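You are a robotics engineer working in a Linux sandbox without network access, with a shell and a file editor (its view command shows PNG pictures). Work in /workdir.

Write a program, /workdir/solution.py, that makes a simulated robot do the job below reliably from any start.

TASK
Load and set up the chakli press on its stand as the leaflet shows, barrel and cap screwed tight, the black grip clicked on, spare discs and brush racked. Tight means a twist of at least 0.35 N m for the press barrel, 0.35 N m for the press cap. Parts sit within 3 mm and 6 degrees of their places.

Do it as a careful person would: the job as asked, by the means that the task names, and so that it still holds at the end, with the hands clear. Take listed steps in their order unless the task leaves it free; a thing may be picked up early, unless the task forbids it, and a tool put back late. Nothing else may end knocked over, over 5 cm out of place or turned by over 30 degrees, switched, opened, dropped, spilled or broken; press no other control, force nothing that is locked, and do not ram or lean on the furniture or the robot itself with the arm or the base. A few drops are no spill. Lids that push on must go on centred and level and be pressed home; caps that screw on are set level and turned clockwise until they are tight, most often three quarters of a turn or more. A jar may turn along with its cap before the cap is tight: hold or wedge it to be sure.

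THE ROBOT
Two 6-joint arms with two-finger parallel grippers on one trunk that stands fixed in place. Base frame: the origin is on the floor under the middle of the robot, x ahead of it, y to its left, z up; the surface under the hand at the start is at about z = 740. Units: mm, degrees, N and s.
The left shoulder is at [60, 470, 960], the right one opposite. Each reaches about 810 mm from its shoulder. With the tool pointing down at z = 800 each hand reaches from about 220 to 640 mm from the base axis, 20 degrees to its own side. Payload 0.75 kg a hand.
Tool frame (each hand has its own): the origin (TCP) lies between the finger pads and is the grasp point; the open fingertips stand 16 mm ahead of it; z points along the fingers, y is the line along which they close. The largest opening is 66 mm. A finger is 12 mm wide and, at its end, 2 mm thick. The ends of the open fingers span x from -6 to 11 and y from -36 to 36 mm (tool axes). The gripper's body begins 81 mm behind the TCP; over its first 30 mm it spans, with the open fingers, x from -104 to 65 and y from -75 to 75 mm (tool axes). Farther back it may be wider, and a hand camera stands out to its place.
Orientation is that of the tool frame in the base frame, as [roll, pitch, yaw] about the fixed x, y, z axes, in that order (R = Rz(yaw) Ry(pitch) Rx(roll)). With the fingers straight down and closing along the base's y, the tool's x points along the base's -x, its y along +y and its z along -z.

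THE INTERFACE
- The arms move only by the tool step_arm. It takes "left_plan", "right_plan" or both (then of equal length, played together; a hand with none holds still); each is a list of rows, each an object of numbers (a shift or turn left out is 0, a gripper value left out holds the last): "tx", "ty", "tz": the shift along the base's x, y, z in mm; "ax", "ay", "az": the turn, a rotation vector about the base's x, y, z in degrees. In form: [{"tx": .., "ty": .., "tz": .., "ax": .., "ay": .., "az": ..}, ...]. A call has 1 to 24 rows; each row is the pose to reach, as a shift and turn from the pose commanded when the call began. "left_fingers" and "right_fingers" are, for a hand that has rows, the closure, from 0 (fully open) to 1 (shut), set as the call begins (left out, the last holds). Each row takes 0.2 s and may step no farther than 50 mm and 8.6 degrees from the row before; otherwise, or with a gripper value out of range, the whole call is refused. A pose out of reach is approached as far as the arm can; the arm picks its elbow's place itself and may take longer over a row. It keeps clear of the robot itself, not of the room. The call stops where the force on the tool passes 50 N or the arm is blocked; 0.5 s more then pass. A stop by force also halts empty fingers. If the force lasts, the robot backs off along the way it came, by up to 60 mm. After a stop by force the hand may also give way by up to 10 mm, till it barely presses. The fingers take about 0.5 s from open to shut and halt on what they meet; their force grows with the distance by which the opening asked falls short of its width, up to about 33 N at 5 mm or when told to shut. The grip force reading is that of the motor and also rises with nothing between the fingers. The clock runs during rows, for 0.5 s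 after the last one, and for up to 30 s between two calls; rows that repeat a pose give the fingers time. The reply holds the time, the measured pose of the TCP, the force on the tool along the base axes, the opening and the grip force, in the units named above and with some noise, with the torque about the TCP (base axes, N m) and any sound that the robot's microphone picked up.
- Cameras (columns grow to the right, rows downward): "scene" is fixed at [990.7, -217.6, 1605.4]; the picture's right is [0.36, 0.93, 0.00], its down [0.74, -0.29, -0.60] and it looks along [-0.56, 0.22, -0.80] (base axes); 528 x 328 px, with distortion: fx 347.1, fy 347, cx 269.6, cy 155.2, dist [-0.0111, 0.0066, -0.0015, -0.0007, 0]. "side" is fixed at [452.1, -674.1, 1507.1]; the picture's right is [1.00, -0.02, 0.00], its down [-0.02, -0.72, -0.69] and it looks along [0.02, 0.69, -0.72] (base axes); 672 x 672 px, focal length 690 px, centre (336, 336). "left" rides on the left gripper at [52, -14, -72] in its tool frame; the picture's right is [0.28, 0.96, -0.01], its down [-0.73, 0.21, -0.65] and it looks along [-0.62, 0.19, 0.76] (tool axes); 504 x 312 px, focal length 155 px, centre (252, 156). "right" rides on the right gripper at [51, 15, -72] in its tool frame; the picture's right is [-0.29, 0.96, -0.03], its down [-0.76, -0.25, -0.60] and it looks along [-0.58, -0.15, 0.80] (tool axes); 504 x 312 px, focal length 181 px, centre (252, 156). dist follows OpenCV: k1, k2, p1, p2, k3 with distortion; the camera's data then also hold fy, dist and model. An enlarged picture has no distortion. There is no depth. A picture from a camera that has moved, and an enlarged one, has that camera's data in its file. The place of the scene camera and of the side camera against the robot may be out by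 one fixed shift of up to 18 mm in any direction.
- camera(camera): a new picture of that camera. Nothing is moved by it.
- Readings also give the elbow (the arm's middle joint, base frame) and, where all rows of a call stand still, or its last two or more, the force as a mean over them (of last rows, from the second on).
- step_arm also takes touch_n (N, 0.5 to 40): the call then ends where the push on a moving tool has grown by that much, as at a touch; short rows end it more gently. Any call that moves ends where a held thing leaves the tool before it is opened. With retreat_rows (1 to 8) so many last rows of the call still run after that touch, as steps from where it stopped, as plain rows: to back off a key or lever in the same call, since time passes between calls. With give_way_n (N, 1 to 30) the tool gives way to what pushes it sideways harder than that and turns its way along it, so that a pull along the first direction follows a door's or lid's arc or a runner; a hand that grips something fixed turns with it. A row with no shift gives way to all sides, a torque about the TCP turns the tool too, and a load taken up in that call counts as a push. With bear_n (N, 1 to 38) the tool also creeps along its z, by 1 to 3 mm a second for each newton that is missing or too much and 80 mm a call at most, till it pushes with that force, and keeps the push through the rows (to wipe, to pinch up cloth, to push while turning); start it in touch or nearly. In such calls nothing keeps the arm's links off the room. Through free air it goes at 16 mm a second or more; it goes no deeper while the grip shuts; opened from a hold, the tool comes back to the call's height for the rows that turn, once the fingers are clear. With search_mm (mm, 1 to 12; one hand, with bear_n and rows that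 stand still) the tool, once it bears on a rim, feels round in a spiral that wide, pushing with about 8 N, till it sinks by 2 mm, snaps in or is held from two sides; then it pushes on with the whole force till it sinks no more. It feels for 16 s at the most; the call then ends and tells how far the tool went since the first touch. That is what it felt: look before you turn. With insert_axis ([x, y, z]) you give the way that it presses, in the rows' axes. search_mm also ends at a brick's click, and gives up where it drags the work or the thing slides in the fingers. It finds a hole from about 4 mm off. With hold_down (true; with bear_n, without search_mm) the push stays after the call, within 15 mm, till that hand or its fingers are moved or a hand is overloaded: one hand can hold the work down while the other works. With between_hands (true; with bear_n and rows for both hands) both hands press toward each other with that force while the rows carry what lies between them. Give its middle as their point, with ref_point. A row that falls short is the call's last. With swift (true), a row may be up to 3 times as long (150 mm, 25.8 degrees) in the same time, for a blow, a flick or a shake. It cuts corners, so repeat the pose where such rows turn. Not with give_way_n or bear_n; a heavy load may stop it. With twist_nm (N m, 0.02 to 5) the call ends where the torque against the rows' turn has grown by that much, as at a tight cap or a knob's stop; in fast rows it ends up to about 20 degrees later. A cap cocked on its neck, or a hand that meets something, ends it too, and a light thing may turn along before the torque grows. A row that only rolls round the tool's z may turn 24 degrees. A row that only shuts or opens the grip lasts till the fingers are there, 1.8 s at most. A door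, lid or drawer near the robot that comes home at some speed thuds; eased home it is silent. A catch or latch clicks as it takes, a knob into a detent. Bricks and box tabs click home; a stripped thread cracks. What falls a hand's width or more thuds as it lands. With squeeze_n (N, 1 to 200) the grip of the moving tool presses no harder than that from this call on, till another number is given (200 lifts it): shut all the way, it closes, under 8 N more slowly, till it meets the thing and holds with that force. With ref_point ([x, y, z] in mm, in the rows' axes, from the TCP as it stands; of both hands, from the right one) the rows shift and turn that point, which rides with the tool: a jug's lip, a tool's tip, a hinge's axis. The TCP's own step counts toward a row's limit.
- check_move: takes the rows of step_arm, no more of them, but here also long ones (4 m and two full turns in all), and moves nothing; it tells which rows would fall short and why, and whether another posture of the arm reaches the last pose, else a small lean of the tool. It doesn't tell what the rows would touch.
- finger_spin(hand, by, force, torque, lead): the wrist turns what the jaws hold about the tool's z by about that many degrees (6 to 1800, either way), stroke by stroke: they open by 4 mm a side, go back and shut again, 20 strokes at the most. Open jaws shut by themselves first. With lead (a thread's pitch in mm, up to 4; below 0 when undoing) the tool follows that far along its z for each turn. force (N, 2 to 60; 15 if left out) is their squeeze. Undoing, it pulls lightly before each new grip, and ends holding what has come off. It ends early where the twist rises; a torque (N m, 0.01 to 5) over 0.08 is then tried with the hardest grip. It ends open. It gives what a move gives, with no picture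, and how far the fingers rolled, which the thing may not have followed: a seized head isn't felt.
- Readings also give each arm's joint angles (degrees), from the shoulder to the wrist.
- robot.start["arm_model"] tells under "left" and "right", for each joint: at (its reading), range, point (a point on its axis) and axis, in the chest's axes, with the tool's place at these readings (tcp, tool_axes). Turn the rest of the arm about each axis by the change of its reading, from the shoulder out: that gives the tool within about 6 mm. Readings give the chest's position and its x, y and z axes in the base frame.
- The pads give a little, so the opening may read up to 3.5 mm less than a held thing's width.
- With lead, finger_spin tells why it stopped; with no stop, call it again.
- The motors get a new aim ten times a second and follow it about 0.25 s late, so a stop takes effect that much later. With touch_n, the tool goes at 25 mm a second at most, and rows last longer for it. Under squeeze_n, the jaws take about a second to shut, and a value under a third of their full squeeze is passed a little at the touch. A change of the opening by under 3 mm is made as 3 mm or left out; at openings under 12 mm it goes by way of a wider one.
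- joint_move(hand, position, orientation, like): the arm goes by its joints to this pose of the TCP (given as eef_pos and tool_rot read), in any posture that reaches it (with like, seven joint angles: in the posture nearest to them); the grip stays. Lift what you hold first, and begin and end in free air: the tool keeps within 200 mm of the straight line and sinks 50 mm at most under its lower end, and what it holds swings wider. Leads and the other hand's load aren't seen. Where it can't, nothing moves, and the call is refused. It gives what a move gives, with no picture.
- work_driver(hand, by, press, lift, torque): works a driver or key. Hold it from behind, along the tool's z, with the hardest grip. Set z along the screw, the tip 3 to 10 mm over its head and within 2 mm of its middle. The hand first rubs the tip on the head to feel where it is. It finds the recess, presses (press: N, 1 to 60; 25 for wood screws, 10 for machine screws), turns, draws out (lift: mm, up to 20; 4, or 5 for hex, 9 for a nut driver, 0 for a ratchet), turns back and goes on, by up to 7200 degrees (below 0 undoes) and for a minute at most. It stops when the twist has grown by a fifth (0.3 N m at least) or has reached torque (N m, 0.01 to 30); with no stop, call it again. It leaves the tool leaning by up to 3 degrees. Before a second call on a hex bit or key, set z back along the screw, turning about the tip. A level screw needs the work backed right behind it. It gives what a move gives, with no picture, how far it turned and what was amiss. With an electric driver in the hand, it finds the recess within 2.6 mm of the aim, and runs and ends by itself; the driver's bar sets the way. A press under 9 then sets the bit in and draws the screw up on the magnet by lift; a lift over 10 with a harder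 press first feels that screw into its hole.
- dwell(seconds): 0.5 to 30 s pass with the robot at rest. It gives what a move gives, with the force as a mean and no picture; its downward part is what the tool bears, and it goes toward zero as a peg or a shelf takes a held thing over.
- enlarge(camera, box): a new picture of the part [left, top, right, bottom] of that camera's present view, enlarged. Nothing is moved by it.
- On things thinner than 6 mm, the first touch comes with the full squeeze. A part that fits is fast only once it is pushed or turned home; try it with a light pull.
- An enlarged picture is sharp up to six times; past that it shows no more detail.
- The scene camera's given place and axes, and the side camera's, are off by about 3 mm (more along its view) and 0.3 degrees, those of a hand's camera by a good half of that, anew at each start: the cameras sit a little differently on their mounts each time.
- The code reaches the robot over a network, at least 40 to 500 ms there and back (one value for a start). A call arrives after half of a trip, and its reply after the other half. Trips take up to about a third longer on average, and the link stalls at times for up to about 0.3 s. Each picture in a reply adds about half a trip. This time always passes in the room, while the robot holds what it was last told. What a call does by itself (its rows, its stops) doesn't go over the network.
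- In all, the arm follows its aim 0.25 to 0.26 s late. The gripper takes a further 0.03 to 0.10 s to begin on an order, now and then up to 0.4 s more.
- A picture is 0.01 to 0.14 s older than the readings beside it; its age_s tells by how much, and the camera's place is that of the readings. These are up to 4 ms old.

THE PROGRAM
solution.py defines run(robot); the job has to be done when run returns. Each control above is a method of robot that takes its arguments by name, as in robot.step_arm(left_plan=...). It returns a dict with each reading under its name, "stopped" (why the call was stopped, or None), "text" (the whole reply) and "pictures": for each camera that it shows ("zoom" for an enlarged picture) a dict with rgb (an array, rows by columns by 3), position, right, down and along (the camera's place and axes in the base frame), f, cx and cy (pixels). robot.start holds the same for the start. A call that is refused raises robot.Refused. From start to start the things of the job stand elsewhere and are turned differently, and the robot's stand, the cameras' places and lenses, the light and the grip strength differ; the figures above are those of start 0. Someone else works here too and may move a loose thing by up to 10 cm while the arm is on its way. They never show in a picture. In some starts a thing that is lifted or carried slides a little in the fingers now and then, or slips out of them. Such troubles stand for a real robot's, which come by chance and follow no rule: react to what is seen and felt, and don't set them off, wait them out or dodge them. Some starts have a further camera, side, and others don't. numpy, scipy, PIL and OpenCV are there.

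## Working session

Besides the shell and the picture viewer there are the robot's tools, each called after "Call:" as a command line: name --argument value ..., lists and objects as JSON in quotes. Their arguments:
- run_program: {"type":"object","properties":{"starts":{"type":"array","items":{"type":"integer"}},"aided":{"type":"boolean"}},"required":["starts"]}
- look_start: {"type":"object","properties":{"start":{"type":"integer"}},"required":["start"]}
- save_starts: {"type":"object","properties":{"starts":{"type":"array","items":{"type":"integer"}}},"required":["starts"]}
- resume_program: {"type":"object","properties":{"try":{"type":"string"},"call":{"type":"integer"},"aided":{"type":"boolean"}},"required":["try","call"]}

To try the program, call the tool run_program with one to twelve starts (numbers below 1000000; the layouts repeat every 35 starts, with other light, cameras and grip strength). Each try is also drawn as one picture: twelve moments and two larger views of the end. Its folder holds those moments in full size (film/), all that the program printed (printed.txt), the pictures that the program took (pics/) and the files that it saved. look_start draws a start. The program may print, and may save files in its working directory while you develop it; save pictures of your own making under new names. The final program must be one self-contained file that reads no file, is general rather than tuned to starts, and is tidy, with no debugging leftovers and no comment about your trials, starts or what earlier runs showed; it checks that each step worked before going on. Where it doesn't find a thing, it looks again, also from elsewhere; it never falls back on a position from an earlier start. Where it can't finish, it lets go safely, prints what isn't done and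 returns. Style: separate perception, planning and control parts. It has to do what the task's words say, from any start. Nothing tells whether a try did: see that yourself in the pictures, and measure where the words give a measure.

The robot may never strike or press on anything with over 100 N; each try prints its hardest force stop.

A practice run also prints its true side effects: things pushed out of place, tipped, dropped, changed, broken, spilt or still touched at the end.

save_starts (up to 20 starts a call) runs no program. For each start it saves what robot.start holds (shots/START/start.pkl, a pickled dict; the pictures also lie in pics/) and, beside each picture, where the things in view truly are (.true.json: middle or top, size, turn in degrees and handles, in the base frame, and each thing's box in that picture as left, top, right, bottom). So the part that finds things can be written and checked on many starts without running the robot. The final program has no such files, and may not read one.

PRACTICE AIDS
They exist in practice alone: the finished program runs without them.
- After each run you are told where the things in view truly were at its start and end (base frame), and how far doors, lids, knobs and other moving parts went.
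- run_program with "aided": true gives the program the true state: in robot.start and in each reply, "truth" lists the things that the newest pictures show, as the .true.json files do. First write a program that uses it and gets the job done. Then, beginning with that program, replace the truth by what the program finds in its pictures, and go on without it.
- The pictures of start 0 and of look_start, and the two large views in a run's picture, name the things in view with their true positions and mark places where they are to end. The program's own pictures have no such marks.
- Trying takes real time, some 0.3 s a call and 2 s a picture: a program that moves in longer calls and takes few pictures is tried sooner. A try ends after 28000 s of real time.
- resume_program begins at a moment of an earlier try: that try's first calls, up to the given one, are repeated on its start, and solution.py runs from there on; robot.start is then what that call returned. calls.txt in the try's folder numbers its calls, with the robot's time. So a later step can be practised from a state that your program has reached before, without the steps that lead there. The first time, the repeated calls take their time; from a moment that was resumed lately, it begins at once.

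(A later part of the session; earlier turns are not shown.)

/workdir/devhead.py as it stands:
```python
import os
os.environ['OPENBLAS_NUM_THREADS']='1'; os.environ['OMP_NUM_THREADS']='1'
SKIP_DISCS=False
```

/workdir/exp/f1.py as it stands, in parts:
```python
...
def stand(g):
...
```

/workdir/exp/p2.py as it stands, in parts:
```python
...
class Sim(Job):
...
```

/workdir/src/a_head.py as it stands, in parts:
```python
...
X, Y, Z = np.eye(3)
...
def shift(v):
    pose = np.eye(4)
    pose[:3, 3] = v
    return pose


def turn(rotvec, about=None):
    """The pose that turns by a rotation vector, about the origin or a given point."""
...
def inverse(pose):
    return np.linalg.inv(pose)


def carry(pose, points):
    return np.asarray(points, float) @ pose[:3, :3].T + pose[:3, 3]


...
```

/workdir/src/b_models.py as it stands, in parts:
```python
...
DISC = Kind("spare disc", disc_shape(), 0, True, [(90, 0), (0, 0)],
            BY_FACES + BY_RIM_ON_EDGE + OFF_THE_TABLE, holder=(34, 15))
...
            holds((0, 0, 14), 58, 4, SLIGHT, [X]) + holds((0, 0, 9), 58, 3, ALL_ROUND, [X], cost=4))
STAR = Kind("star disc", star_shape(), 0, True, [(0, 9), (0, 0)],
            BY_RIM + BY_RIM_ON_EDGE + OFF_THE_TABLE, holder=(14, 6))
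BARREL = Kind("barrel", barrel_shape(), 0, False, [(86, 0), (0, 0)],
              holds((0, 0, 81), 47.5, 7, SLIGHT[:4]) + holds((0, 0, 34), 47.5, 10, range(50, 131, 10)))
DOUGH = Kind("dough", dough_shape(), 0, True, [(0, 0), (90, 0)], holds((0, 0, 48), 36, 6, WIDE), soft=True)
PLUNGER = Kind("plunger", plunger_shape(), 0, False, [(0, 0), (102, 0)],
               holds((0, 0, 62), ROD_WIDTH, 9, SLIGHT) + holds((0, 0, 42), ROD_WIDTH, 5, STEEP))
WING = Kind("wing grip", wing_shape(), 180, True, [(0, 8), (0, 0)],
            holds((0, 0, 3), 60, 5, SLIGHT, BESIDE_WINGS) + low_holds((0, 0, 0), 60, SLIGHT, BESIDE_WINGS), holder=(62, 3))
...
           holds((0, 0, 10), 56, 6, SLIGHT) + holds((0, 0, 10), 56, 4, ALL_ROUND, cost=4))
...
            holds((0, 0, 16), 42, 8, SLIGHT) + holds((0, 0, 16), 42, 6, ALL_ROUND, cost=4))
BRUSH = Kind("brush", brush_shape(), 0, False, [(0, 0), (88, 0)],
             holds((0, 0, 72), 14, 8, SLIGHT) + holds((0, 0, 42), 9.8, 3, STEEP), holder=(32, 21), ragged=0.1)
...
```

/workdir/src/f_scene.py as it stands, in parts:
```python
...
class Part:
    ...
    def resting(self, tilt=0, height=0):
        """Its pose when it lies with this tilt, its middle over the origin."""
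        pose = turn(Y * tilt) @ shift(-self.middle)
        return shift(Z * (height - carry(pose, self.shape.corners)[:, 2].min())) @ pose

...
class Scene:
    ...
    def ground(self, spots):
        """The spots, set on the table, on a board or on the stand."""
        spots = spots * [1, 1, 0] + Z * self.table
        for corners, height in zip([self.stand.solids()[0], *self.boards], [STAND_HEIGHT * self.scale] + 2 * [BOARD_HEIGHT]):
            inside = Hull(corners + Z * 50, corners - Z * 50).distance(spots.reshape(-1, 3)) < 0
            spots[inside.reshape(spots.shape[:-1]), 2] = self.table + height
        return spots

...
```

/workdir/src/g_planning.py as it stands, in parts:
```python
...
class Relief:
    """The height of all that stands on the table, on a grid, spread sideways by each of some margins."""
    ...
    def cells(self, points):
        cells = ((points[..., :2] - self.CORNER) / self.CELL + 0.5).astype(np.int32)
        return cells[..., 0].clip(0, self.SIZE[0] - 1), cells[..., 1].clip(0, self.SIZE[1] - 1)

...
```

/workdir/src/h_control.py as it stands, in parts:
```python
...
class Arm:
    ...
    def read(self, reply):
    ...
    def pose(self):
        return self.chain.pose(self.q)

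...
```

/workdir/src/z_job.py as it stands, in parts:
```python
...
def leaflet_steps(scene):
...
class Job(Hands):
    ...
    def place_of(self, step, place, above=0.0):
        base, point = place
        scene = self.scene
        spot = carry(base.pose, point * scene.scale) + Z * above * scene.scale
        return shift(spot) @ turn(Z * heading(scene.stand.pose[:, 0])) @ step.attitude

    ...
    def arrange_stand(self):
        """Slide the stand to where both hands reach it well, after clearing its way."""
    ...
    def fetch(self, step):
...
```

```bash
cd /workdir && cat exp/slip.py; cat exp/g4.py; cat build.py
```

```text
SKIP_DISCS=True
_S={'rng':None,'left':None,'done':set()}
_take,_send,_hang,_work=Hands.take,Arm.send,Hands.hang,Job.work
def work(self):
    _S['rng']=np.random.default_rng(int(abs(self.arms[0].measured.sum())*1e4)); _work(self)
def take(self,move):
    ok=_take(self,move); p=move.part; r=_S['rng']; _S['left']=None
    if ok and not p.mounted and p.kind is not STAND and p.name not in _S['done']:
        _S['done'].add(p.name)
        if r.random()<P_SLIP.get(p.name,0.5): _S['left']=int(r.integers(3,17))
    return ok
def send(self,commands,**o):
    k=_S['left']
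    if k is None or not self.load or o: return _send(self,commands,**o)
    if len(commands)<k:
        _S['left']-=len(commands); return _send(self,commands,**o)
    _S['left']=None
    _send(self,commands[:k]); say('INJECT',self.load.name,(self.pose@inverse(self.grasp))[:3,3])
    self.set_gap(self.gap+7,squeeze_n=200); self.set_gap(0,rows=4)
    raise Mishap('injected slip')
def hang(self,arm,tool,slack):
    r=_S['rng']
    if arm.load.kind is STAR and 'cock' not in _S['done']:
        _S['done'].add('cock')
        if r.random()<0.6:
            off=carry(turn(Z*r.uniform(0,360)),X*r.uniform(3,8))+Z*4; say('INJECT cock',off); tool=shift(off)@tool
    return _hang(self,arm,tool,slack)
Hands.take,Arm.send,Hands.hang,Job.work=take,send,hang,work
P_SLIP={}
"""offline recognition on the first survey of logged aided runs"""
import sys; sys.path.insert(0,'/workdir')
import dev
from dev import *
NAMES={'spare disc':'steel','ring':'ring','star disc':'star','barrel':'barrel','dough':'dough','plunger':'plunger','wing grip':'wing','cap':'cap','black grip':'black','brush':'brush'}
def survey(run):
    V=[];cal=None;T=None
    for n,k,r in readlog(run,False):
        if n=='note':
            if k=='cal': cal=r
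            if k=='survey': break
            continue
        if n=='start':
            for p in r['pictures'].values(): p['rgb']=cv2.imdecode(np.frombuffer(p['rgb'],np.uint8),1)
            rb=Stub(); rb.start=r; A={h:Arm(rb,h) for h in('left','right')}; T=r.get('truth')
        if 'left_eef_pos' in r: last=r
        if n=='enlarge' and cal:
            p=r['pictures']['zoom']; p['rgb']=cv2.imdecode(np.frombuffer(p['rgb'],np.uint8),1)
            a=A[k['camera']]; a.read(last); v=View(p); v.arm=a; v.joints=a.measured; v.gap=a.gap; V.append(v)
    for h,a in A.items(): a.offsets,a.mount=cal[2][h]
    if T is None:
        import tru; T=tru.load(int(run.split('start')[1])%35)
    return [seat(v) for v in V],cal[0],cal[1],T
for run in sys.argv[1:]:
    SV,stand,scale,T=survey(run); sco={}
    dev.say=lambda *a: sco.setdefault(a[1][:5],[]).append(f'{a[4]*100:.0f}/{a[5]:.0f}') if a[0]=='found' else 0
    sc=Scene(stand,scale); sc.chart(SV); t1=time.process_time(); D=sc.recognise(SV); t2=time.process_time()
    off=[t for t in T if t['name']=='press stand'][0]['centre']-sc.stand.centre
    bad=[(p.name,p.pose is not None and p.centre) for p in sc.parts if p.pose is None or min([length(t['centre']-off-p.centre) for t in T if NAMES[p.name] in t['name']],default=0)>12]
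    print(run[5:],f'{t2-t1:.0f}s',bad,*sco['spare'],'br',*sco.get('brush',[]),'z',*[int(p.centre[2]-sc.table) for p in sc.parts[:6] if p.pose is not None],'doubt',len(D),flush=True)
"""build.py [exp/eN.py | final]"""
import sys,glob,re
a=sys.argv[1] if len(sys.argv)>1 else ''
src=''.join(open(f).read() for f in sorted(glob.glob('/workdir/src/[a-z]_*.py')))
if a=='final': out=''.join(l for l in src.splitlines(True) if not l.rstrip().endswith('# DEV'))
else: out=open('/workdir/devhead.py').read()+src+('\n'+open(a).read() if a else '')+open('/workdir/devtail.py').read()
compile(out,'solution.py','exec'); open('/workdir/solution.py','w').write(out); print(len(out.splitlines()),'lines')
```

```bash
cd /workdir && (time (cat exp/layouts | xargs -P2 -n8 python exp/p2.py)) 2>&1 | cut -c1-200
```

```text
0 22 3s
0 12 drag(-40,-10,0)6>1 5s
0 33 drag(-20,-50,0)11>2 4s
0 25 blaR0~ drag(-170,40,0)70>3 winL6 9s
0 1 drag(-80,-30,0)50>2 barL12~ 7s
0 32 drag(-90,-30,0)39>1 barL7 6s
0 10 drag(-140,-60,0)26>1 dR4~ dR5~ 5s
0 8 drag(-50,-20,0)60>14 dR11 barL7 bruR4~ 6s
0 13 drag(-70,50,0)12>1 5s
0 9 drag(-130,-40,0)87>1 4s
0 15 drag(-140,30,0)79>11 capL4~ drag(0,30,0)11>7 6s
0 0 drag(-30,0,0)17>8 dR12 rinL6 barL7 winL6 6s
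0 17 drag(-100,0,0)56>5 bruR3~ 5s
0 11 drag(-110,20,0)10>0 5s
0 2 blaR0~ drag(-140,-30,0)94>1 6s
0 14 blaL0~ drag(-160,-10,0)90>1 7s
0 18 drag(-50,10,0)41>12 barL9~ bruR4~ 6s
0 7 drag(-70,40,0)10>1 barL6 5s
0 19 drag(-90,10,0)29>2 5s
0 20 drag(-150,10,0)77>1 dR4~ 5s
0 21 drag(-130,-60,0)50>5 dR3~ dR5~ dR5~ 5s
0 3 drag(0,40,0)21>6 bruR6 4s
0 4 drag(-160,-20,0)122>1 barL6 bruR6 4s
0 5 drag(-60,-50,0)37>11 barL6 6s
0 6 drag(-70,20,0)41>2 4s

real	1m22.101s
user	2m9.893s
sys	0m3.382s
```

```bash
cd /workdir && cat src/b_models.py
```

```text
# ============================================================================ models of the things

# Sizes are those of a press of scale 1; the scale of the press at hand is measured.
STAND_HALF = np.array([100.0, 75.0])
STAND_HEIGHT = 26.0                     # the stand's own frame has its origin in the middle of its top
POCKET = np.array([0.0, -30.0, -7.0])   # middle of the six-sided pocket's floor
POCKET_APOTHEM = 29.6
SOCKET = np.array([80.0, -52.0, 0.0])
SOCKET_HEIGHT = 19.7
SLOTS = [np.array([28.0 * (i - 2.5), 46.0, 0.0]) for i in range(6)]
BOARD_HEIGHT = 12.0
RING_HEIGHT, ROD_WIDTH, CAP_HEIGHT, GRIP_HEIGHT = 17.8, 9.9, 28.0, 27.0
TIP = 16.0                              # how far the fingertips stand ahead of the TCP
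WIDEST = 66.0


def hexagon(apothem, z, centre=(0, 0)):
    return polygon(apothem / np.cos(np.pi / 6), z, 6, 30, centre)


def stand_shape():
    (x, y), middle = STAND_HALF, POCKET[:2]
    floor, rim, above = (hexagon(POCKET_APOTHEM, z, middle) for z in (POCKET[2], 0, 5))
    shape = Shape(4).prism(rectangle(-x, x, -y, y, -23.3), 23.3, Hull(floor, above)).loop(rim, dark=True).loop(floor)
    for x, y, _ in SLOTS:
        shape.loop(rectangle(x - 1.75, x + 1.75, y - 22, y + 22, 0), dark=True)
    return shape.lathe([(9.5, 0), (9.5, SOCKET_HEIGHT)], 5.5, SOCKET[:2]).circle(6.8, SOCKET_HEIGHT, SOCKET[:2])


def disc_shape():
    return Shape(2).lathe([(22.5, 0), (22.5, 2.4)])


def star_shape():
    return disc_shape().loop(np.stack([polygon(7.9, 2.4, 6), polygon(3.3, 2.4, 6, 30)], axis=1).reshape(-1, 3))


def ring_shape():
    shape = Shape().prism(hexagon(29, 0), RING_HEIGHT, drilling(24.1, -1, 18))
    shape.solids.append((Hull(polygon(28, 0), polygon(28, 5.6)), drilling(18.8, -1, 18)))
    return shape.circle(24.1, RING_HEIGHT).circle(24.1, 5.6).circle(18.8, 5.6).circle(18.8, 0)


def barrel_shape():
    shape = Shape().circle(21.8, 0).circle(21.8, 88)
    for radius, z0, z1 in ((23.75, 0, 66), (28, 66, 70), (23.75, 70, 88)):
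        shape.lathe([(radius, z0), (radius, z1)], 21.8)
    return shape


def dough_shape():
    return Shape().lathe([(15, 0), (18, 3), (18, 55.2), (15, 58.2)])


def plunger_shape():
    shape = Shape().lathe([(19.4, 0), (19.85, 10.8)]).lathe([(4.95, 10.8), (4.95, 74.2)])
    return shape.lathe([(3.45, 74.2), (3.45, 85.1), (2, 88.1)])


def wing_shape():
    shape = Shape().lathe([(30, 0.7), (30, 5.3)], 24.8).circle(24.8, 0.7).circle(24.8, 5.3)
    for side in (1, -1):
        low, high = (rectangle(side * 28.8, side * 61.3, -8.3, 8.3, z) for z in (0.7, 5.3))
        for corners in (low, high):
            for a, b in zip(corners, corners[1:]):
                shape.line(a, b)
        shape.solids.append((Hull(low, high), None))
    return shape


def cap_shape():
    shape = Shape().lathe([(28, 0), (28, 15.5), (27, 19.8), (9.95, 20.8)], 6.2)
    return shape.lathe([(9.95, 20.8), (9.95, 28)], 6.2).circle(6.2, 28).circle(5.6, 16.7).circle(24.1, 0)


def grip_shape():
    shape = Shape().lathe([(13.8, 0), (19.3, 6.2), (20.9, 16.1), (18.96, 23.4)]).circle(4.6, 0)
    shape.creases = shape.creases[shape.creases[:, 2] != 6.2]   # the wall is rounded there
    shape.solids.append((Hull(polygon(18.5, 23.4), polygon(5, GRIP_HEIGHT)), None))
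    return shape


def brush_shape():
    return Shape().lathe([(4.9, 0), (4.9, 60.3)]).lathe([(5.7, 60.3), (7, 62.7), (7, 80), (4.8, 85)])


@functools.lru_cache(maxsize=32)
def fingers_shape(gap):
    """Both fingers in the tool's frame: the edges that stand out against the room, and what they hide."""
    shape = Shape(1.5)
    for side in (1, -1):
        def at(*points):
            return (np.array(points, float) + [0, gap / 2, 0]) * [1, side, 1]
        front, outer, back, heel, knee, inside = at((9.05, -0.27, TIP), (9.05, 0.95, TIP), (-0.55, -0.27, TIP),
                                                    (-23.7, 5.9, -50), (19.4, 23, -35), (2, 10, -30))
        for a, b in ((outer, (outer + 2 * knee) / 3), (front, back), (back, heel)):
            shape.line(a, b, unit(inside - a))
        bulge = [(17.4 + 11.3 * c, y, -49.3 + 11.3 * s) for c, s, _ in polygon(1, 0, 12) for y in (5, 25)]
        carriage = [(x, y, z) for x in (-24, 23) for y in (5, 28) for z in (-53, -95)]
        wedge = [front, outer, back, heel, knee, *at((19.4, 4, -35), (-23.7, 24, -50))]
        shape.solids += [(Hull(wedge), None), (Hull(at(*bulge, (-10, 5, -58))), None), (Hull(at(*carriage)), None)]
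    return shape


@dataclass
class Hold:
    """A way to take a part: a spot between the pads, the line along which they close, and the way that they point."""
    spot: np.ndarray
    across: np.ndarray
    toward: np.ndarray
    width: float
    depth: float    # how far the fingertips reach past the spot
    cost: float
    inside: bool = False        # whether the fingers spread inside a hollow
    grounded: bool = False      # whether the fingertips have to touch what lies under the spot

    @property
    def flat(self):
        """Whether it takes a thin part by its faces, which then lie true on the pads but may slide along them."""
        return self.width < 6

    def tool(self, scale):
        """The tool's pose in the part's frame."""
        return frame(self.spot * scale, self.across, self.toward) @ shift([-4, 0, self.depth - TIP])


def holds(spot, width, depth, leans, acrosses=(Y,), toward=-Z, cost=0.0, **manner):
    """Holds at one spot, leaning either way about the line along which the fingers close."""
    return [Hold(np.array(spot, float), across, carry(turn(across * lean), toward), width, depth,
                 cost + (lean / 50) ** 2, **manner)
            for across in acrosses for lean in sorted({*leans, *(-a for a in leans)})]


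def low_holds(spot, width, leans, acrosses=(Y,)):
    """Holds for a thin part that lies flat, with the lowest corners of the fingertips at a spot of its underside."""
    return [replace(hold, spot=hold.spot + Z * 0.2 + 4.8 * unit(Z - hold.toward[2] * hold.toward))
            for hold in holds(spot, width, 0, leans, acrosses, cost=4, grounded=True)]


def level(*headings):
    return [turn(Z * a)[:3, 0] for a in headings]


@dataclass(eq=False)
class Kind:
    name: str
    shape: Shape
    period: int         # the least turn about its axis that leaves it the same; 0 if it is round
    reversible: bool
    rests: list         # how it may lie: (tilt of its axis, height of what it lies on)
    holds: list
    soft: bool = False
    holder: tuple = (0, 0)      # radius and height of the room taken by what it is first found on
    ragged: float = 0.0         # the share of its outline that is too rough to match in a close picture


SLIGHT, WIDE, STEEP = (0, 8, 16, 24, 32, 40), range(0, 91, 10), range(50, 91, 10)
ALL_ROUND = range(52, 173, 12)      # the leans for a part that has fallen over
BY_FACES = holds((13, 0, 1.2), 2.4, 8, [0], [Z], -X)
BY_RIM = holds((0, 0, 1.2), 45, 2.5, SLIGHT)
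BY_RIM_ON_EDGE = holds((0, 0, 1.2), 45, 1.5, STEEP, cost=8)
OFF_THE_TABLE = low_holds((0, 0, 0), 45, (0, 36, 42, 48))
BY_PIN = holds((0, 0, 80), 6.9, 4.5, (0, 10, 20))     # the fingertips can bear on the shoulder of the plunger's rod
BESIDE_WINGS = level(50, 70, 90, 110, 130)

STAND = Kind("stand", stand_shape(), 360, False, [],
             holds([*POCKET[:2], 0], 53.8, 6.5, SLIGHT[:4], level(*range(30, 360, 60)), inside=True, grounded=True))
DISC = Kind("spare disc", disc_shape(), 0, True, [(90, 0), (0, 0)],
            BY_FACES + BY_RIM_ON_EDGE + OFF_THE_TABLE, holder=(34, 15))
RING = Kind("ring", ring_shape(), 60, False, [(0, 0), (90, 0)],
            holds((0, 0, 14), 58, 4, SLIGHT, [X]) + holds((0, 0, 9), 58, 3, ALL_ROUND, [X], cost=4))
STAR = Kind("star disc", star_shape(), 0, True, [(0, 9), (0, 0)],
            BY_RIM + BY_RIM_ON_EDGE + OFF_THE_TABLE, holder=(14, 6))
BARREL = Kind("barrel", barrel_shape(), 0, False, [(86, 0), (0, 0)],
              holds((0, 0, 81), 47.5, 7, SLIGHT[:4]) + holds((0, 0, 34), 47.5, 10, range(50, 131, 10)))
DOUGH = Kind("dough", dough_shape(), 0, True, [(0, 0), (90, 0)], holds((0, 0, 48), 36, 6, WIDE), soft=True)
PLUNGER = Kind("plunger", plunger_shape(), 0, False, [(0, 0), (102, 0)],
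               holds((0, 0, 62), ROD_WIDTH, 9, SLIGHT) + holds((0, 0, 42), ROD_WIDTH, 5, STEEP))
WING = Kind("wing grip", wing_shape(), 180, True, [(0, 8), (0, 0)],
            holds((0, 0, 3), 60, 5, SLIGHT, BESIDE_WINGS) + low_holds((0, 0, 0), 60, SLIGHT, BESIDE_WINGS), holder=(62, 3))
CAP = Kind("cap", cap_shape(), 0, False, [(0, 0), (90, 0)],
           holds((0, 0, 10), 56, 6, SLIGHT) + holds((0, 0, 10), 56, 4, ALL_ROUND, cost=4))
GRIP = Kind("black grip", grip_shape(), 0, False, [(0, 0), (81, 0)],
            holds((0, 0, 16), 42, 8, SLIGHT) + holds((0, 0, 16), 42, 6, ALL_ROUND, cost=4))
BRUSH = Kind("brush", brush_shape(), 0, False, [(0, 0), (88, 0)],
             holds((0, 0, 72), 14, 8, SLIGHT) + holds((0, 0, 42), 9.8, 3, STEEP), holder=(32, 21), ragged=0.1)


@dataclass
class Tightening:
    """How a thread is done up: the holds, the twist (N m), the push (N) that keeps the stand from turning along."""
    holds: list
    twist: float
    push: float
    beats: int      # how long the twist is kept up, since a thread that meets its seat goes on yielding


BY_NECK, BY_SKIRT = holds((-2, 0, 73.5), 47.5, 0, (0, 10, 20)), holds((-2, 0, 4.5), 56, 0, (0, 10, 20))
BARREL_HOME, BARREL_AGAIN = Tightening(BY_NECK, 0.9, 14, 28), Tightening(BY_NECK, 0.85, 14, 8)
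CAP_HOME = Tightening(BY_SKIRT, 0.65, 7, 5)     # less than the barrel's twist, which would turn with the wing grip
LEAD = 2.0
```

```bash
cd /workdir && (time (cat exp/layouts | xargs -P2 -n7 python exp/g4.py)) 2>&1 | cut -c1-200
```

```text
Traceback (most recent call last):
  File "/workdir/exp/g4.py", line 27, in <module>
    sc=Scene(stand,scale); sc.chart(SV); t1=time.process_time(); D=sc.recognise(SV); t2=time.process_time()
                                                                   ~~~~~~~~~~~~^^^^
TypeError: Scene.recognise() missing 1 required positional argument: 'anyhow'
Traceback (most recent call last):
  File "/workdir/exp/g4.py", line 27, in <module>
    sc=Scene(stand,scale); sc.chart(SV); t1=time.process_time(); D=sc.recognise(SV); t2=time.process_time()
                                                                   ~~~~~~~~~~~~^^^^
TypeError: Scene.recognise() missing 1 required positional argument: 'anyhow'
Traceback (most recent call last):
  File "/workdir/exp/g4.py", line 27, in <module>
    sc=Scene(stand,scale); sc.chart(SV); t1=time.process_time(); D=sc.recognise(SV); t2=time.process_time()
                                                                   ~~~~~~~~~~~~^^^^
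TypeError: Scene.recognise() missing 1 required positional argument: 'anyhow'
Traceback (most recent call last):
  File "/workdir/exp/g4.py", line 27, in <module>
    sc=Scene(stand,scale); sc.chart(SV); t1=time.process_time(); D=sc.recognise(SV); t2=time.process_time()
                                                                   ~~~~~~~~~~~~^^^^
TypeError: Scene.recognise() missing 1 required positional argument: 'anyhow'

real	0m3.839s
user	0m7.061s
sys	0m0.495s
```

```bash
cd /workdir && cat src/f_scene.py src/i_looking.py
```

```text
# ============================================================================ perception: the things on the table

class Part:
    """One thing of the job, at the scale of this press."""

    def __init__(self, kind, scale):
        self.kind, self.name, self.scale = kind, kind.name, scale
        self.shape = kind.shape.scaled(scale)
        corners = self.shape.corners
        self.middle = (corners.min(axis=0) + corners.max(axis=0)) / 2
        self.pose = None
        self.mounted = False    # whether it rides on the stand
        turns = [turn(Z * a) for a in np.arange(0, 360, kind.period or 10)]
        flips = [np.eye(4), turn(X * 180, self.middle)][:1 + kind.reversible]
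        self.symmetries = np.array([a @ b for b in flips for a in turns])

    @property
    def centre(self):
        return carry(self.pose, self.middle)

    def resting(self, tilt=0, height=0):
        """Its pose when it lies with this tilt, its middle over the origin."""
        pose = turn(Y * tilt) @ shift(-self.middle)
        return shift(Z * (height - carry(pose, self.shape.corners)[:, 2].min())) @ pose

    def ways_to_lie(self, tilt, height=0, step=12):
        """Its poses when it lies with this tilt, turned every way in steps of so many degrees."""
        period = (180 if self.kind.reversible else 360) if tilt else self.kind.period
        return [turn(Z * yaw) @ self.resting(tilt, height) for yaw in np.arange(0, period or 1, step)]

    def ways_to_fall(self):
        """Its poses in every attitude, its middle at the origin."""
        return [turn(Z * yaw) @ turn(Y * tilt) @ turn(Z * spin) @ shift(-self.middle)
                for tilt in range(0, 91 if self.kind.reversible else 181, 15)
                for yaw in np.linspace(0, 360, int(28 * np.sin(np.radians(tilt))) + 1, endpoint=False)
                for spin in range(0, self.kind.period or 1, 15)]

    def settled(self, pose, tolerance=3):
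        """A pose that is nearly one of rest, made exactly so."""
        for tilt, _ in self.kind.rests:
            for wanted in (tilt, 180 - tilt)[:1 + self.kind.reversible]:
                excess = angle_between(pose[:3, 2], Z) - wanted
                if abs(excess) < tolerance:
                    return turn(unit(np.cross(pose[:3, 2], Z)) * excess, carry(pose, self.middle)) @ pose
        return pose

    def offset(self, pose, other):
        """How far apart two poses of this part are, in mm and in degrees, its symmetries aside."""
        tilt = angle_between(pose[:3, 2], other[:3, 2])
        angle = min(tilt, 180 - tilt) if self.kind.reversible else tilt
        if self.kind.period:
            angle = min(length(difference(alike, other)[3:]) for alike in pose @ self.symmetries)
        return length(carry(pose - other, self.middle)), angle

    def solids(self):
        return [carry(self.pose, hull.corners) for hull, _ in self.shape.solids]

    def screens(self, pose):
        """The shape and pose of the holder that may hide its foot, if it stands as it does in one."""
        (radius, height), (tilt, raised) = self.kind.holder, self.kind.rests[0]
        if height <= raised or abs(angle_between(pose[:3, 2], Z) - tilt) > 20:
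            return []
        foot = [*carry(pose, self.middle)[:2], carry(pose, self.shape.corners)[:, 2].min()]
        return [(Shape(50).prism(polygon(radius, -5, 8), height + 5), shift(foot))]

    def overlaps(self, pose, other):
        def reaches_into(a, a_pose, b, b_pose):
            core = np.vstack([a.middle] + [0.6 * hull.corners + 0.4 * hull.corners.mean(axis=0) for hull, _ in a.shape.solids])
            return b.shape.distance(carry(inverse(b_pose) @ a_pose, core)).min() < (8 if a.kind is b.kind else 0)
        return reaches_into(self, pose, other, other.pose) or reaches_into(other, other.pose, self, pose)


@dataclass
class Match:
    """Where pictures put a part: `score` is the share of its edges that they bear out, `shown` their length."""
    pose: np.ndarray
    score: float = 0.0
    shown: float = 0.0

    @property
    def good(self):
        return self.score > 0.42 and self.shown > 40

    @property
    def evidence(self):
        return (self.score - 0.4) * np.sqrt(self.shown)

    @property
    def sure(self):
        return self.score > 0.6 and self.evidence > 7


def match(part, pose, views, sigmas, reaches, blockers=(), play=(0, 0, 0), axes=np.eye(3)):
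    """Fit a part to pictures whose cameras may each be out by `play` mm along their own axes.

    `sigmas` tell how far it may be shifted along, and turned about, the axes; `blockers` may hide it.
    """
    middle = carry(pose, part.middle)

    def placed(x):
        return shift(axes @ x[:3]) @ turn(axes @ x[3:6], middle) @ pose

    def sight(number, view):
        back = inverse(view.pose)
        return Sight(view, part.shape, lambda x: shift(x[6 + 3 * number:][:3]) @ back @ placed(x),
                     [(shape, back @ place, 0.3) for shape, place in blockers])

    sights = [sight(*numbered) for numbered in enumerate(views)]
    fit = fit_edges(sights, np.r_[sigmas, np.tile(play, len(views))], reaches)
    return Match(placed(fit.unknowns), fit.score, fit.counts.sum() * part.shape.spacing)


def match_held(part, view, tool, squash, wobble):
    """Fit a part that is held, perhaps squashed, and may have slid or swung between the pads."""
    flatten = tool @ np.diag([1, squash, 1, 1]) @ inverse(tool)
    view.blockers = [blocker for blocker in view.blockers if blocker[0] is not part.shape]

    def fit_from(pose):
        return match(part, pose, [view], [2, 0.5, 2, wobble, 4, wobble], [4, 2.5, 1.5, 1, 0.7], axes=tool[:3, :3])

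    found = fit_from(flatten @ part.pose)
    if found.score < 0.62:
        swung = [turn(tool[:3, 1] * angle, carry(tool, Z * 8)) @ flatten @ part.pose for angle in range(-36, 37, 12)]
        slid = [shift(s) @ pose for pose in swung for s in likely_shifts(view, part.shape, pose, 10, 1, tool[:3, ::2])]
        found = max([found] + [fit_from(pose) for pose in slid],
                    key=lambda other: (other.score - (0.25 if other is found else 0.3)) * other.shown)
    show("held", [Contour(view, part.shape, inverse(view.pose) @ found.pose)], f"{found.score:.2f}")  # DEV
    found.pose = inverse(flatten) @ found.pose
    found.pose = frame(found.pose[:3, 3], found.pose[:3, 1], found.pose[:3, 2])
    return found


def best_views(part, pose, views, count=3):
    """The views that show most of a part."""
    sparse = part.shape.thinned(60)
    shares = []
    for view in views:
        seen_as = inverse(view.pose) @ pose
        contour = Contour(view, sparse, seen_as) if view.contains(view.project(carry(seen_as, part.middle)), -30) else ()
        shares.append(len(contour) and len(contour) / contour.total)
    return [views[i] for i in np.argsort(shares)[::-1][:count] if shares[i] > 0.5]


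def landings(part, spots, step):
    """Each attitude of a part, with a grid of spots on the ground raised so that it just touches the ground there."""
    ground, (rows, columns) = np.pad(spots[..., 2], 20, mode="edge"), spots.shape[:2]
    for pose in part.ways_to_fall():
        points = carry(pose, part.shape.thinned(100).creases[:, :3])
        cells = (0.85 * points[:, :2] / step).round().astype(int) + 20
        heights = [ground[i:i + rows, j:j + columns] - z for (i, j), z in zip(cells, points[:, 2])]
        yield pose, np.dstack([spots[..., :2], np.max(heights, axis=0)])


def search(part, options, views, step, count):
    """The likeliest places of a part. The options are poses, each with the grid of spots where it may lie so."""
    sparse = part.shape.thinned(100)
    guesses = [(score, shift(spots[row, column]) @ pose) for pose, spots in options
               for score, row, column in summits(vote(views, sparse, pose, spots, step, 160), 3, count)]
    tried, matches = [], []
    for _, pose in sorted(guesses, key=lambda guess: -guess[0]):
        if len(tried) < count and all(length(carry(pose - p, part.middle)) > 2.5 * step
                                      or part.offset(pose, p)[1] > 25 for p in tried):
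            tried.append(pose)
            if chosen := best_views(part, pose, views):
                found = match(part, pose, chosen, [5, 5, 4, 6, 6, 12], [7, 4, 2.5, 1.5], part.screens(pose), (1, 1, 0))
                found.score -= max(0.0, echo(part, found.pose, chosen) - 0.25)
                matches.append(found)
    return matches


def echo(part, pose, views):
    """How well a part also fits when slid on by its own size: so it does where only a long edge was matched."""
    size, sparse = np.ptp(part.shape.corners, axis=0).max(), part.shape.thinned(100)
    ways = [sign * way for way in (pose[:3, 2], unit(np.cross(pose[:3, 2] + 1e-3 * X, Z))) for sign in (1, -1)]
    supports = [np.concatenate([Contour(view, sparse, inverse(view.pose) @ shift(way * size) @ pose).support(0.9)
                                for view in views]) for way in ways]
    return max(support.sum() / (len(support) + 10) for support in supports)


def find_board(views, stand, side, top):
    """The board to one side of the stand: the corners of its top."""
    shape = Shape(5).prism(rectangle(-152, 152, -120, 120, -BOARD_HEIGHT), BOARD_HEIGHT)
    spots = grid(340, 580, -100, 100, 8) + [0, stand[1, 3] + side * 280, top]
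    guesses = [(score, shift(spots[row, column]) @ turn(Z * yaw)) for yaw in range(-24, 25, 3)
               for score, row, column in summits(vote(views, shape.thinned(150), turn(Z * yaw), spots, 14, 900), 2, 1)]
    boards = []
    for _, pose in sorted(guesses, key=lambda guess: -guess[0])[:4]:
        def placed(x):
            return nudged(pose, [*x[:3], 0, 0, x[3]]) @ np.diag([1 + x[4], 1 + x[5], 1, 1])
        sights = [Sight(view, shape, lambda x, back=inverse(view.pose): back @ placed(x)) for view in views]
        fit = fit_edges(sights, [20, 20, 2, 5, 0.04, 0.04], [20, 12, 6, 3, 2])
        oddness = np.maximum(np.abs(fit.unknowns[4:]) - 0.07, 0).sum()
        boards.append((fit.score - 4 * oddness, carry(placed(fit.unknowns), shape.corners[4:])))
    return max(boards, key=lambda board: board[0])[1]


def find_table_edge(views, height, things):
    """The table's near edge, as a pose whose x axis points onto the table. `things` are points known to be on it."""
    shape = Shape(8).line(-Y * 400, Y * 400)
    shape.solids.append((Hull(rectangle(1, 2, -400, 400, -2), rectangle(1, 2, -400, 400, -1)), None))
    edges = []
    for yaw in np.arange(-14, 14.1, 0.5):
        pose = turn(Z * yaw)
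        nearest = carry(inverse(pose), things)[:, 0].min()
        spots = grid(nearest - 120, nearest + 10, 0, 0, 3) + Z * height
        edges += [(score, shift(spots[row, 0]) @ pose)
                  for score, row, _ in summits(vote(views, shape, pose, spots, 4, 900), 2, 1)]
    score, pose = max(edges, key=lambda edge: edge[0])
    say("table edge", score, pose[0, 3], heading(pose[:, 0]))  # DEV
    return pose if score > 0.55 else shift([things[:, 0].min(), 0, height])


class Scene:
    """What is known of the table and of everything on it."""

    def __init__(self, stand_pose, scale):
        self.scale = scale
        self.stand = Part(STAND, scale)
        self.stand.pose = stand_pose
        self.table = stand_pose[2, 3] - STAND_HEIGHT * scale
        self.parts = [Part(kind, scale) for kind in
                      [DISC] * len(SLOTS) + [RING, STAR, BARREL, DOUGH, PLUNGER, WING, CAP, GRIP, BRUSH]]
        self.boards, self.holders, self.edge = [], [], None
        self.mirages = []       # (kind, place) of finds that a closer look did not bear out

    def part(self, kind):
        return next(part for part in self.parts if part.kind is kind)

    def known(self, *but):
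        return [part for part in [self.stand, *self.parts] if part.pose is not None and part not in but]

    def move_stand(self, pose):
        change = pose @ inverse(self.stand.pose)
        for part in self.known():
            if part.mounted or part is self.stand:
                part.pose = change @ part.pose

    def chart(self, views):
        """Find the boards and the table's edge."""
        self.boards = [find_board(views, self.stand.pose, side, self.table + BOARD_HEIGHT) for side in (1, -1)]
        self.edge = find_table_edge(views, self.table, np.vstack(self.boards + self.stand.solids()))

    def note_holders(self):
        """Mark the room that the rack, blocks and holder take under and beside the parts that came on them."""
        for part in self.known(self.stand):
            radius, height = part.kind.holder
            if radius:
                self.holders.append(polygon(radius, self.table + BOARD_HEIGHT + height, 12, centre=part.centre))

    def ground(self, spots):
        """The spots, set on the table, on a board or on the stand."""
        spots = spots * [1, 1, 0] + Z * self.table
        for corners, height in zip([self.stand.solids()[0], *self.boards], [STAND_HEIGHT * self.scale] + 2 * [BOARD_HEIGHT]):
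            inside = Hull(corners + Z * 50, corners - Z * 50).distance(spots.reshape(-1, 3)) < 0
            spots[inside.reshape(spots.shape[:-1]), 2] = self.table + height
        return spots

    def sunk(self, part, pose):
        """How far a part at a pose reaches below the ground there."""
        corners = carry(pose, part.shape.corners)
        return (self.ground(0.8 * corners + 0.2 * carry(pose, part.middle)) - corners)[:, 2].max()

    def plausible(self, part, found):
        """Whether a part could be where it was found: over the table, not sunk into it, and clear of the others.

        A sure find may reach into the place of another part, which it will have pushed aside.
        """
        centre = carry(found.pose, part.middle)
        return (carry(inverse(self.edge), centre)[0] > 0 and self.sunk(part, found.pose) < 6 + 10 * (part.kind is not DISC)
                and not any(kind is part.kind and length(place - centre) < 10 for kind, place in self.mirages)
                and all(length(other.centre - centre) > 12 for other in self.known(part))
                and not any(part.overlaps(found.pose, other) for other in self.known(part)
                            if other.kind is part.kind or not found.sure))

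    def recognise(self, views, anyhow, area=(220, 720, -600, 620), step=5):
        """Look in the pictures for the missing parts, as they usually lie or anyhow. Returns the doubtful finds."""
        spots = self.ground(grid(*area, step))
        doubtful = []
        for rests, least in ((1, 0.55), (None, 0.45))[anyhow:]:
            missing = [part for part in self.parts if part.pose is None]
            offers = []
            for part in {part.name: part for part in missing}.values():
                count = 4 + 5 * sum(other.kind is part.kind for other in self.parts) + 15 * anyhow
                options = landings(part, spots, step) if anyhow else [
                    (pose, spots) for rest in part.kind.rests[:rests] for pose in part.ways_to_lie(*rest)]
                offers += [(found, part.kind) for found in search(part, options, views, step, count)
                           if found.score > least]
            for found, kind in sorted(offers, key=lambda offer: -offer[0].evidence):
                part = next((part for part in missing if part.kind is kind and part.pose is None), None)
                if part and self.plausible(part, found):
                    part.pose = part.settled(found.pose)
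                    say("found", part.name, part.centre, part.pose[:3, 2], found.score, found.evidence)  # DEV
                    doubtful += [part] * int(anyhow or found.evidence < 9)
        return doubtful

    def reconsider(self, part, views):
        """Give a part the attitude, about where it was found, that close pictures bear out best."""
        x, y, _ = part.centre
        spots = self.ground(grid(x - 54, x + 54, y - 54, y + 54, 3))
        finds = [found for found in search(part, landings(part, spots, 3), views, 3, 12) if self.plausible(part, found)]
        part.pose = max([Match(part.pose), *finds], key=lambda found: found.evidence).pose

    def neighbours(self, part, *but):
        return [other for other in self.known(part, *but) if length(other.centre - part.centre) < 170]

    def refine(self, part, views, reach=0, sigmas=(3, 3, 2.5, 3, 3, 6), tips=()):
        """Fit a part to close pictures, near where it is thought to be, or else tipped from there by some angles."""
        def best_of(poses):
            return max((match(part, pose, views, sigmas, [4, 2.5, 1.5, 1], others + part.screens(pose), play)
                        for pose in poses), key=lambda found: found.evidence)

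        others = [(other.shape, other.pose) for other in self.neighbours(part)]
        play = (0.5, 0.5, 1) if len(views) > 1 else (0, 0, 1)
        shifts = [np.zeros(3)]
        if reach:
            ray = unit(part.centre - views[-1].pose[:3, 3])
            across = likely_shifts(views[-1], part.shape, part.pose, reach, 2)
            shifts += [5 * ray, -5 * ray, *across] if sigmas[2] else [s - ray * s[2] / ray[2] for s in across]
        found = best_of(shift(s) @ part.pose for s in shifts)
        if tips and found.score < 0.6:
            tipped = best_of(part.pose @ turn(axis * angle) for angle in tips for axis in polygon(1, 0, 8))
            found = tipped if tipped.score > max(0.5, found.score + 0.05) else found
        show(part.name, [Contour(views[-1], part.shape, inverse(views[-1].pose) @ found.pose)], f"{found.score:.2f}")  # DEV
        say("  see", part.name, found.score, int(found.shown), carry(found.pose - part.pose, part.middle), difference(found.pose, part.pose)[3:])  # DEV
        return found


# ============================================================================ control: moving and looking

class Scout:
    """Moves the hands through free air and keeps the scene up to date with their cameras."""

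    def __init__(self, robot):
        self.arms = [Arm(robot, name) for name in ("left", "right")]
        self.scene = self.planner = self.active = None

    def travel(self, arm, goal, speed=200):
        """Bring a tool to a pose, with the other arm out of the way."""
        if self.active is not arm:
            self.park()
            arm.jump(arm.chain.solve(parking(arm)))     # a stop of either arm resets the commands of both
            self.active = arm
        path = np.linspace(arm.q, arm.chain.solve(goal), 20)
        if self.planner:
            rise, path = self.planner.route(arm, goal)
            if len(rise) > 1:
                arm.follow(rise, speed, rest=0)     # in a call of its own, or the soft joints would cut the corner
        arm.follow(path, speed)
        if not arm.command_known or length((arm.pose - goal)[:3, 3]) > 9:
            say("resync", arm.command_known, difference(arm.pose, goal))  # DEV
            arm.jump(path[-1])

    def park(self):
        if self.active:
            arm = self.active
            self.travel(arm, parking(arm))
            if arm.load:
                arm.load.pose = arm.pose @ inverse(arm.grasp)
            self.active = None

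    def view_from(self, arm, pose, points=None, margin=0):
        self.travel(arm, pose)
        return arm.look(points, margin)

    def get_bearings(self):
        """Calibrate both arms on the stand, then find everything else."""
        for arm in self.arms:
            arm.jump(arm.chain.solve(parking(arm)))
        for _ in range(3):
            calibration = Calibration(self.arms)
            if all(self.calibrate(arm, calibration) for arm in self.arms):
                break
        else:
            raise Stuck("the stand was not found")
        note("cal", calibration.stand, calibration.scale, {a.name: (a.offsets, a.mount) for a in self.arms})  # DEV
        views = self.survey()
        self.scene = Scene(calibration.stand, calibration.scale)
        self.scene.chart(views)
        self.planner = Planner(self.scene, self.arms)
        note("survey", None)  # DEV
        if not self.recognise(views, anyhow=False):
            self.find_missing()
        self.scene.note_holders()
        note("scene", self.scene.boards, self.scene.edge, [p.pose for p in self.scene.parts])  # DEV

    def calibrate(self, arm, calibration):
        def add_view(point, distance, yaw, lean, margin):
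            pose = viewpoint(arm, point, distance, yaw, lean)
            if pose is not None:
                calibration.add_stand(arm, self.view_from(arm, pose, point, margin))

        self.travel(arm, shift([480, arm.side * 400, 930]) @ DOWN)
        views = []
        for gap in (20, WIDEST):
            arm.set_gap(gap)
            views.append(arm.look(arm.pose[:3, 3], gap / 2 + 14))
        calibration.add_fingers(arm, views)
        for y, yaw in ((0, 40), (120, 0), (-120, 70)):
            if calibration.stand is None:
                add_view(np.array([460, y, TABLE_ROUGHLY]), 380, yaw * arm.side, 0, 190)
        if calibration.stand is None:
            return False
        for station in ((400, 0, 40), (260, 0, 0), (240, 80, 0), (240, 155, 0), (230, 0, 30), (240, -80, 0), (240, -155, 0)):
            add_view(calibration.stand[:3, 3], *station, 115)
        return calibration.review(arm)

    def survey(self, yaw=0):
        """Pictures of the whole table from above."""
        views = []
        for arm in sorted(self.arms, key=lambda arm: arm is not self.active):
            for y, rows in ((140, (280, 400, 520, 640)), (420, (640, 520, 400, 280))):
                for x in rows:
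                    spot = np.array([x, y * arm.side, TABLE_ROUGHLY + 20])
                    pose = viewpoint(arm, spot, 360, yaw - heading(spot - arm.chain.shoulder))
                    if pose is not None:
                        views.append(self.view_from(arm, pose, spot, 135))
        return views

    def handier(self, point, bonus=0):
        """The empty hand that is nearer to a point, with a bonus (mm) for the one that is at work."""
        return min((arm for arm in self.arms if not arm.load),
                   key=lambda arm: length(point - arm.chain.shoulder) - bonus * (arm is self.active))

    def inspect(self, *parts):
        """See the stand, and parts on it from two sides or four. Tells whether they all show about where they should."""
        for afresh in (False, True):
            options = [(*self.planner.vantages(arm, parts[0], afresh), arm) for arm in self.arms]
            _, poses, arm = min(options, key=lambda option: option[0] - 12 * ((option[2] is self.active) != afresh))
            views = []
            for pose in poses:
                self.travel(arm, pose)
                if not views and not self.check_stand(arm):
                    raise Mishap("the stand has moved")
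                views.append([arm.look(np.vstack(part.solids()), 8) for part in parts])
            finds = [self.scene.refine(part, own, tips=(5, 10, 22)) for part, own in zip(parts, zip(*views))]
            if finds and all(found.good for found in finds):
                for part, found in zip(parts, finds):
                    part.pose = found.pose
                return True
        return False

    def views_of(self, point, distance, stations, margin):
        """Pictures of a point from several (yaw, lean)."""
        arm = self.handier(point, 120)
        poses = [viewpoint(arm, point, distance, *station) for station in stations]
        return [self.view_from(arm, pose, point, margin) for pose in poses if pose is not None]

    def recognise(self, views, anyhow, **area):
        """Find missing parts in pictures, with a closer look at doubtful finds. Tells whether none is missing now."""
        scene = self.scene
        scene.mirages = []
        for _ in range(4):
            known_mirages = len(scene.mirages)
            for part in sorted(scene.recognise(views, anyhow, **area), key=lambda part: part.centre[1]):
                close = self.views_of(part.centre, 220, [(0, 0), (70, 25)], 60)
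                if anyhow:
                    scene.reconsider(part, close)
                found = scene.refine(part, close, 8) if close else Match(part.pose)
                if found.score + part.kind.ragged > 0.5 and scene.plausible(part, found):
                    part.pose = part.settled(found.pose)
                else:
                    scene.mirages.append((part.kind, part.centre))
                    part.pose = None
            if len(scene.mirages) == known_mirages:
                break
        return all(part.pose is not None for part in scene.parts)

    def find_missing(self, near=None):
        """Search for the parts whose place is not known: round a point first, then all over the table."""
        if near is not None:
            x, y = near[:2]
            views = [view for step in ((-70, 0), (0, 70), (70, 0), (0, -70)) for view in
                     self.views_of(np.array([x + step[0], y + step[1], self.scene.table + 20]), 330, [(0, 0)], 130)]
            if self.recognise(views, anyhow=True, area=(x - 160, x + 160, y - 160, y + 160)):
                return
        for yaw in (40, -40):
            if self.recognise(self.survey(yaw), anyhow=True):
                return
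        raise Stuck("not found: " + ", ".join(part.name for part in self.scene.parts if part.pose is None))

    def refind(self, part, near=None):
        near = part.centre if near is None else near
        part.pose, part.mounted = None, False
        self.find_missing(near)

    def see_stand(self, view, reach):
        """Bring the stand's pose up to date from a picture. Tells whether it showed there."""
        scene = self.scene
        blockers = [(part.shape, part.pose) for part in scene.neighbours(scene.stand)]
        pose, fit = fit_in_view(view, scene.stand.shape, scene.stand.pose, [reach, reach, 1.5, 0, 0, reach / 2],
                                reach, blockers)
        show("stand", [Contour(view, scene.stand.shape, inverse(view.pose) @ pose, [(s, inverse(view.pose) @ p, .8) for s, p in blockers])], f"{fit.score:.2f}")  # DEV
        say("  see stand", fit.score, fit.counts, fit.unknowns[[0, 1, 2, 5]])  # DEV
        if fit.score < 0.5 or fit.counts[0] < 50:
            return False
        scene.move_stand(pose)
        return True

    def check_stand(self, arm):
        """See the stand from where a hand is, else from farther off. Tells whether it is about where it was."""
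        stand, before, here = self.scene.stand, self.scene.stand.pose, arm.pose
        seen = self.see_stand(arm.look(np.vstack(stand.solids())), 8)
        if not seen:
            self.refind_stand()
        stayed = stand.offset(stand.pose, before)[0] < 10
        if stayed and not seen:
            self.travel(arm, here, 120)
        return stayed

    def refind_stand(self):
        scene = self.scene
        for station in ((0, 0), (70, 10), (-70, 10)):
            for view in self.views_of(scene.stand.pose[:3, 3], 380, [station], 190):
                if self.see_stand(view, 25):
                    return
                pose, fit = spot_stand(view, scene.stand.shape)
                if fit.score > 0.6:
                    scene.move_stand(shift([*pose[:2, 3], scene.stand.pose[2, 3]]) @ turn(Z * heading(pose[:, 0])))
                    if self.see_stand(view, 25):
                        return
        raise Stuck("the stand was not found")
```

```bash
cd /workdir && sed -i 's/sc.recognise(SV)/sc.recognise(SV,False)/' exp/g4.py && (time (cat exp/layouts | xargs -P2 -n7 python exp/g4.py)) 2>&1 | cut -c1-200
```

```text
026_start12 14s [] 80/8 77/7 75/7 81/7 77/6 66/4 br 76/8 z 31 30 31 30 30 31 doubt 8
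027_start2 20s [] 74/7 71/6 67/5 68/5 66/5 48/1 br 64/5 z 32 32 31 32 32 33 doubt 11
026_start33 20s [] 81/8 76/8 75/8 75/7 70/7 68/6 br 64/5 z 34 35 34 35 35 35 doubt 9
027_start22 21s [] 75/8 74/7 80/6 82/6 74/6 73/6 br 69/6 z 32 32 33 34 32 33 doubt 9
027_start1 14s [] 74/7 75/6 70/6 69/5 64/5 61/5 br 68/6 z 36 36 36 34 36 37 doubt 7
027_start25 14s [] 75/7 72/7 69/5 68/5 68/5 63/4 br 74/6 z 39 34 35 35 34 36 doubt 10
027_start32 13s [] 75/6 77/6 71/6 73/4 61/4 59/3 br 72/7 z 36 35 37 37 36 35 doubt 10
027_start10 20s [] 77/8 78/8 77/8 74/7 74/7 72/7 br 76/5 z 33 33 33 34 34 32 doubt 8
027_start8 13s [] 79/7 79/7 68/6 69/6 71/6 66/5 br 70/7 z 37 35 36 36 37 36 doubt 8
027_start13 13s [('spare disc', array([ 668.65, -180.23,  755.9 ]))] 71/6 71/5 69/5 70/5 63/4 67/4 br 65/5 z 32 35 31 32 32 22 doubt 9
027_start9 12s [] 71/7 75/6 64/5 67/5 61/4 60/4 br 76/8 z 34 35 35 35 34 34 doubt 8
027_start15 13s [] 73/7 68/6 68/6 62/5 64/5 56/3 br 74/9 z 35 37 34 36 37 39 doubt 6
028_start0 13s [] 73/7 67/6 68/5 66/5 70/5 67/4 br 77/8 z 36 38 35 36 37 35 doubt 8
027_start17 13s [('spare disc', array([ 407.87, -109.03,  792.1 ]))] 78/7 66/6 69/5 73/5 66/5 66/5 br 73/7 z 33 35 34 47 34 34 doubt 8
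028_start11 13s [('spare disc', array([ 490.83, -147.8 ,  796.1 ]))] 75/7 68/5 69/5 66/5 66/5 66/4 br 72/7 z 33 31 35 33 35 47 doubt 10
028_start4 16s [] 65/4 59/4 55/3 52/2 50/2 46/1 br 71/8 z 34 35 34 35 36 33 doubt 9
028_start14 13s [] 75/7 80/7 71/6 75/6 73/6 68/5 br 73/6 z 33 34 33 33 33 32 doubt 9
028_start5 15s [('spare disc', array([ 424.55, -576.64,  773.98]))] 77/7 70/6 71/6 68/5 66/5 52/2 br 58/4 z 33 33 31 32 36 28 doubt 8
028_start18 12s [] 80/8 79/8 75/7 72/7 69/6 69/5 br 76/8 z 36 37 37 37 37 37 doubt 10
028_start6 12s [] 74/7 74/7 75/6 67/6 67/5 68/3 br 74/7 z 35 34 35 34 35 36 doubt 7
028_start19 11s [] 78/7 76/6 75/6 80/6 69/5 69/3 br 64/4 z 33 34 34 35 34 37 doubt 9
028_start7 12s [] 78/6 75/6 74/6 73/6 73/6 71/6 br 71/7 z 30 32 32 32 33 33 doubt 8
028_start20 12s [] 76/7 72/7 74/6 67/6 68/6 70/5 br 63/4 z 33 33 32 34 35 32 doubt 9
028_start21 11s [('spare disc', array([529.88,  96.48, 792.55])), ('spare disc', array([ 416.84, -568.85,  771.69]))] 70/5 66/5 60/3 58/3 61/3 59/3 br 71/5 z 32 30 34 33 45 24 doubt 8
028_start3 12s [] 67/5 70/5 73/5 68/5 68/5 64/5 br 72/8 z 34 34 35 35 34 34 doubt 7

real	3m30.264s
user	6m25.491s
sys	0m0.679s
```

```bash
cd /workdir && cat > exp/p3.py <<'EOF'
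"""offline: can the planner fetch fallen parts?"""
import sys; sys.path.insert(0,'/workdir')
__name__='x'
exec(open('/workdir/exp/p2.py').read())
import collections
CASES=[(RING,180),(RING,90),(RING,32),(RING,150),(CAP,180),(CAP,90),(CAP,25),(GRIP,180),(GRIP,81),(GRIP,150),(STAR,0),(STAR,30),(WING,0),(WING,15),(PLUNGER,102),(BRUSH,88),(BARREL,86),(BARREL,180),(BARREL,0),(DOUGH,90),(DISC,0)]
res=collections.defaultdict(list)
for rn in sys.argv[1:]:
    rn=os.path.basename(rn); j=Sim(rn); j.steps=leaflet_steps(j.scene); j.arrange_stand(); sc=j.scene; rng=np.random.default_rng(1)
    for st in j.steps[5:]:
        p=st.part; home=p.pose
        for kind,tilt in CASES:
            if kind is not p.kind: continue
            for k in range(2):
                for _ in range(100):
                    xy=(home[:3,3]+(sc.stand.pose[:3,3]-home[:3,3])*rng.uniform(0,1))+rng.normal(0,40,3)
                    p.pose=shift(sc.ground(xy[None])[0])@turn(Z*rng.uniform(0,360))@p.resting(tilt)
                    R=Relief(sc,p); c=carry(p.pose,p.shape.corners)
                    if (R.heights[R.cells(c)]-c[:,2]).max()<1 and carry(inverse(sc.edge),c)[:,0].min()>0: break
                j.out=[]; c=p.centre
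                try: a=j.fetch(st); a.load=None; r='>'.join(o[3:] if kind is not DISC else o[1:] for o in j.out)
                except (Stuck,Mishap) as e: r=f'X({c[0]:.0f},{c[1]:.0f})'+'>'.join(j.out)
                res[(kind.name,tilt)].append(r)
        p.pose=j.place_of(st,st.seat); p.mounted=True
for k,v in res.items(): print(*k,*v)
EOF
time python exp/p3.py runs/026_start12 runs/027_start10 runs/027_start22 runs/028_start0
```

```text
Traceback (most recent call last):
  File "/workdir/exp/p3.py", line 21, in <module>
    try: a=j.fetch(st); a.load=None; r='>'.join(o[3:] if kind is not DISC else o[1:] for o in j.out)
           ~~~~~~~^^^^
  File "<string>", line 155, in fetch
  File "<string>", line 37, in take
AttributeError: 'NoneType' object has no attribute 'load' and no __dict__ for setting new attributes

real	0m29.656s
user	0m29.597s
sys	0m0.052s
```

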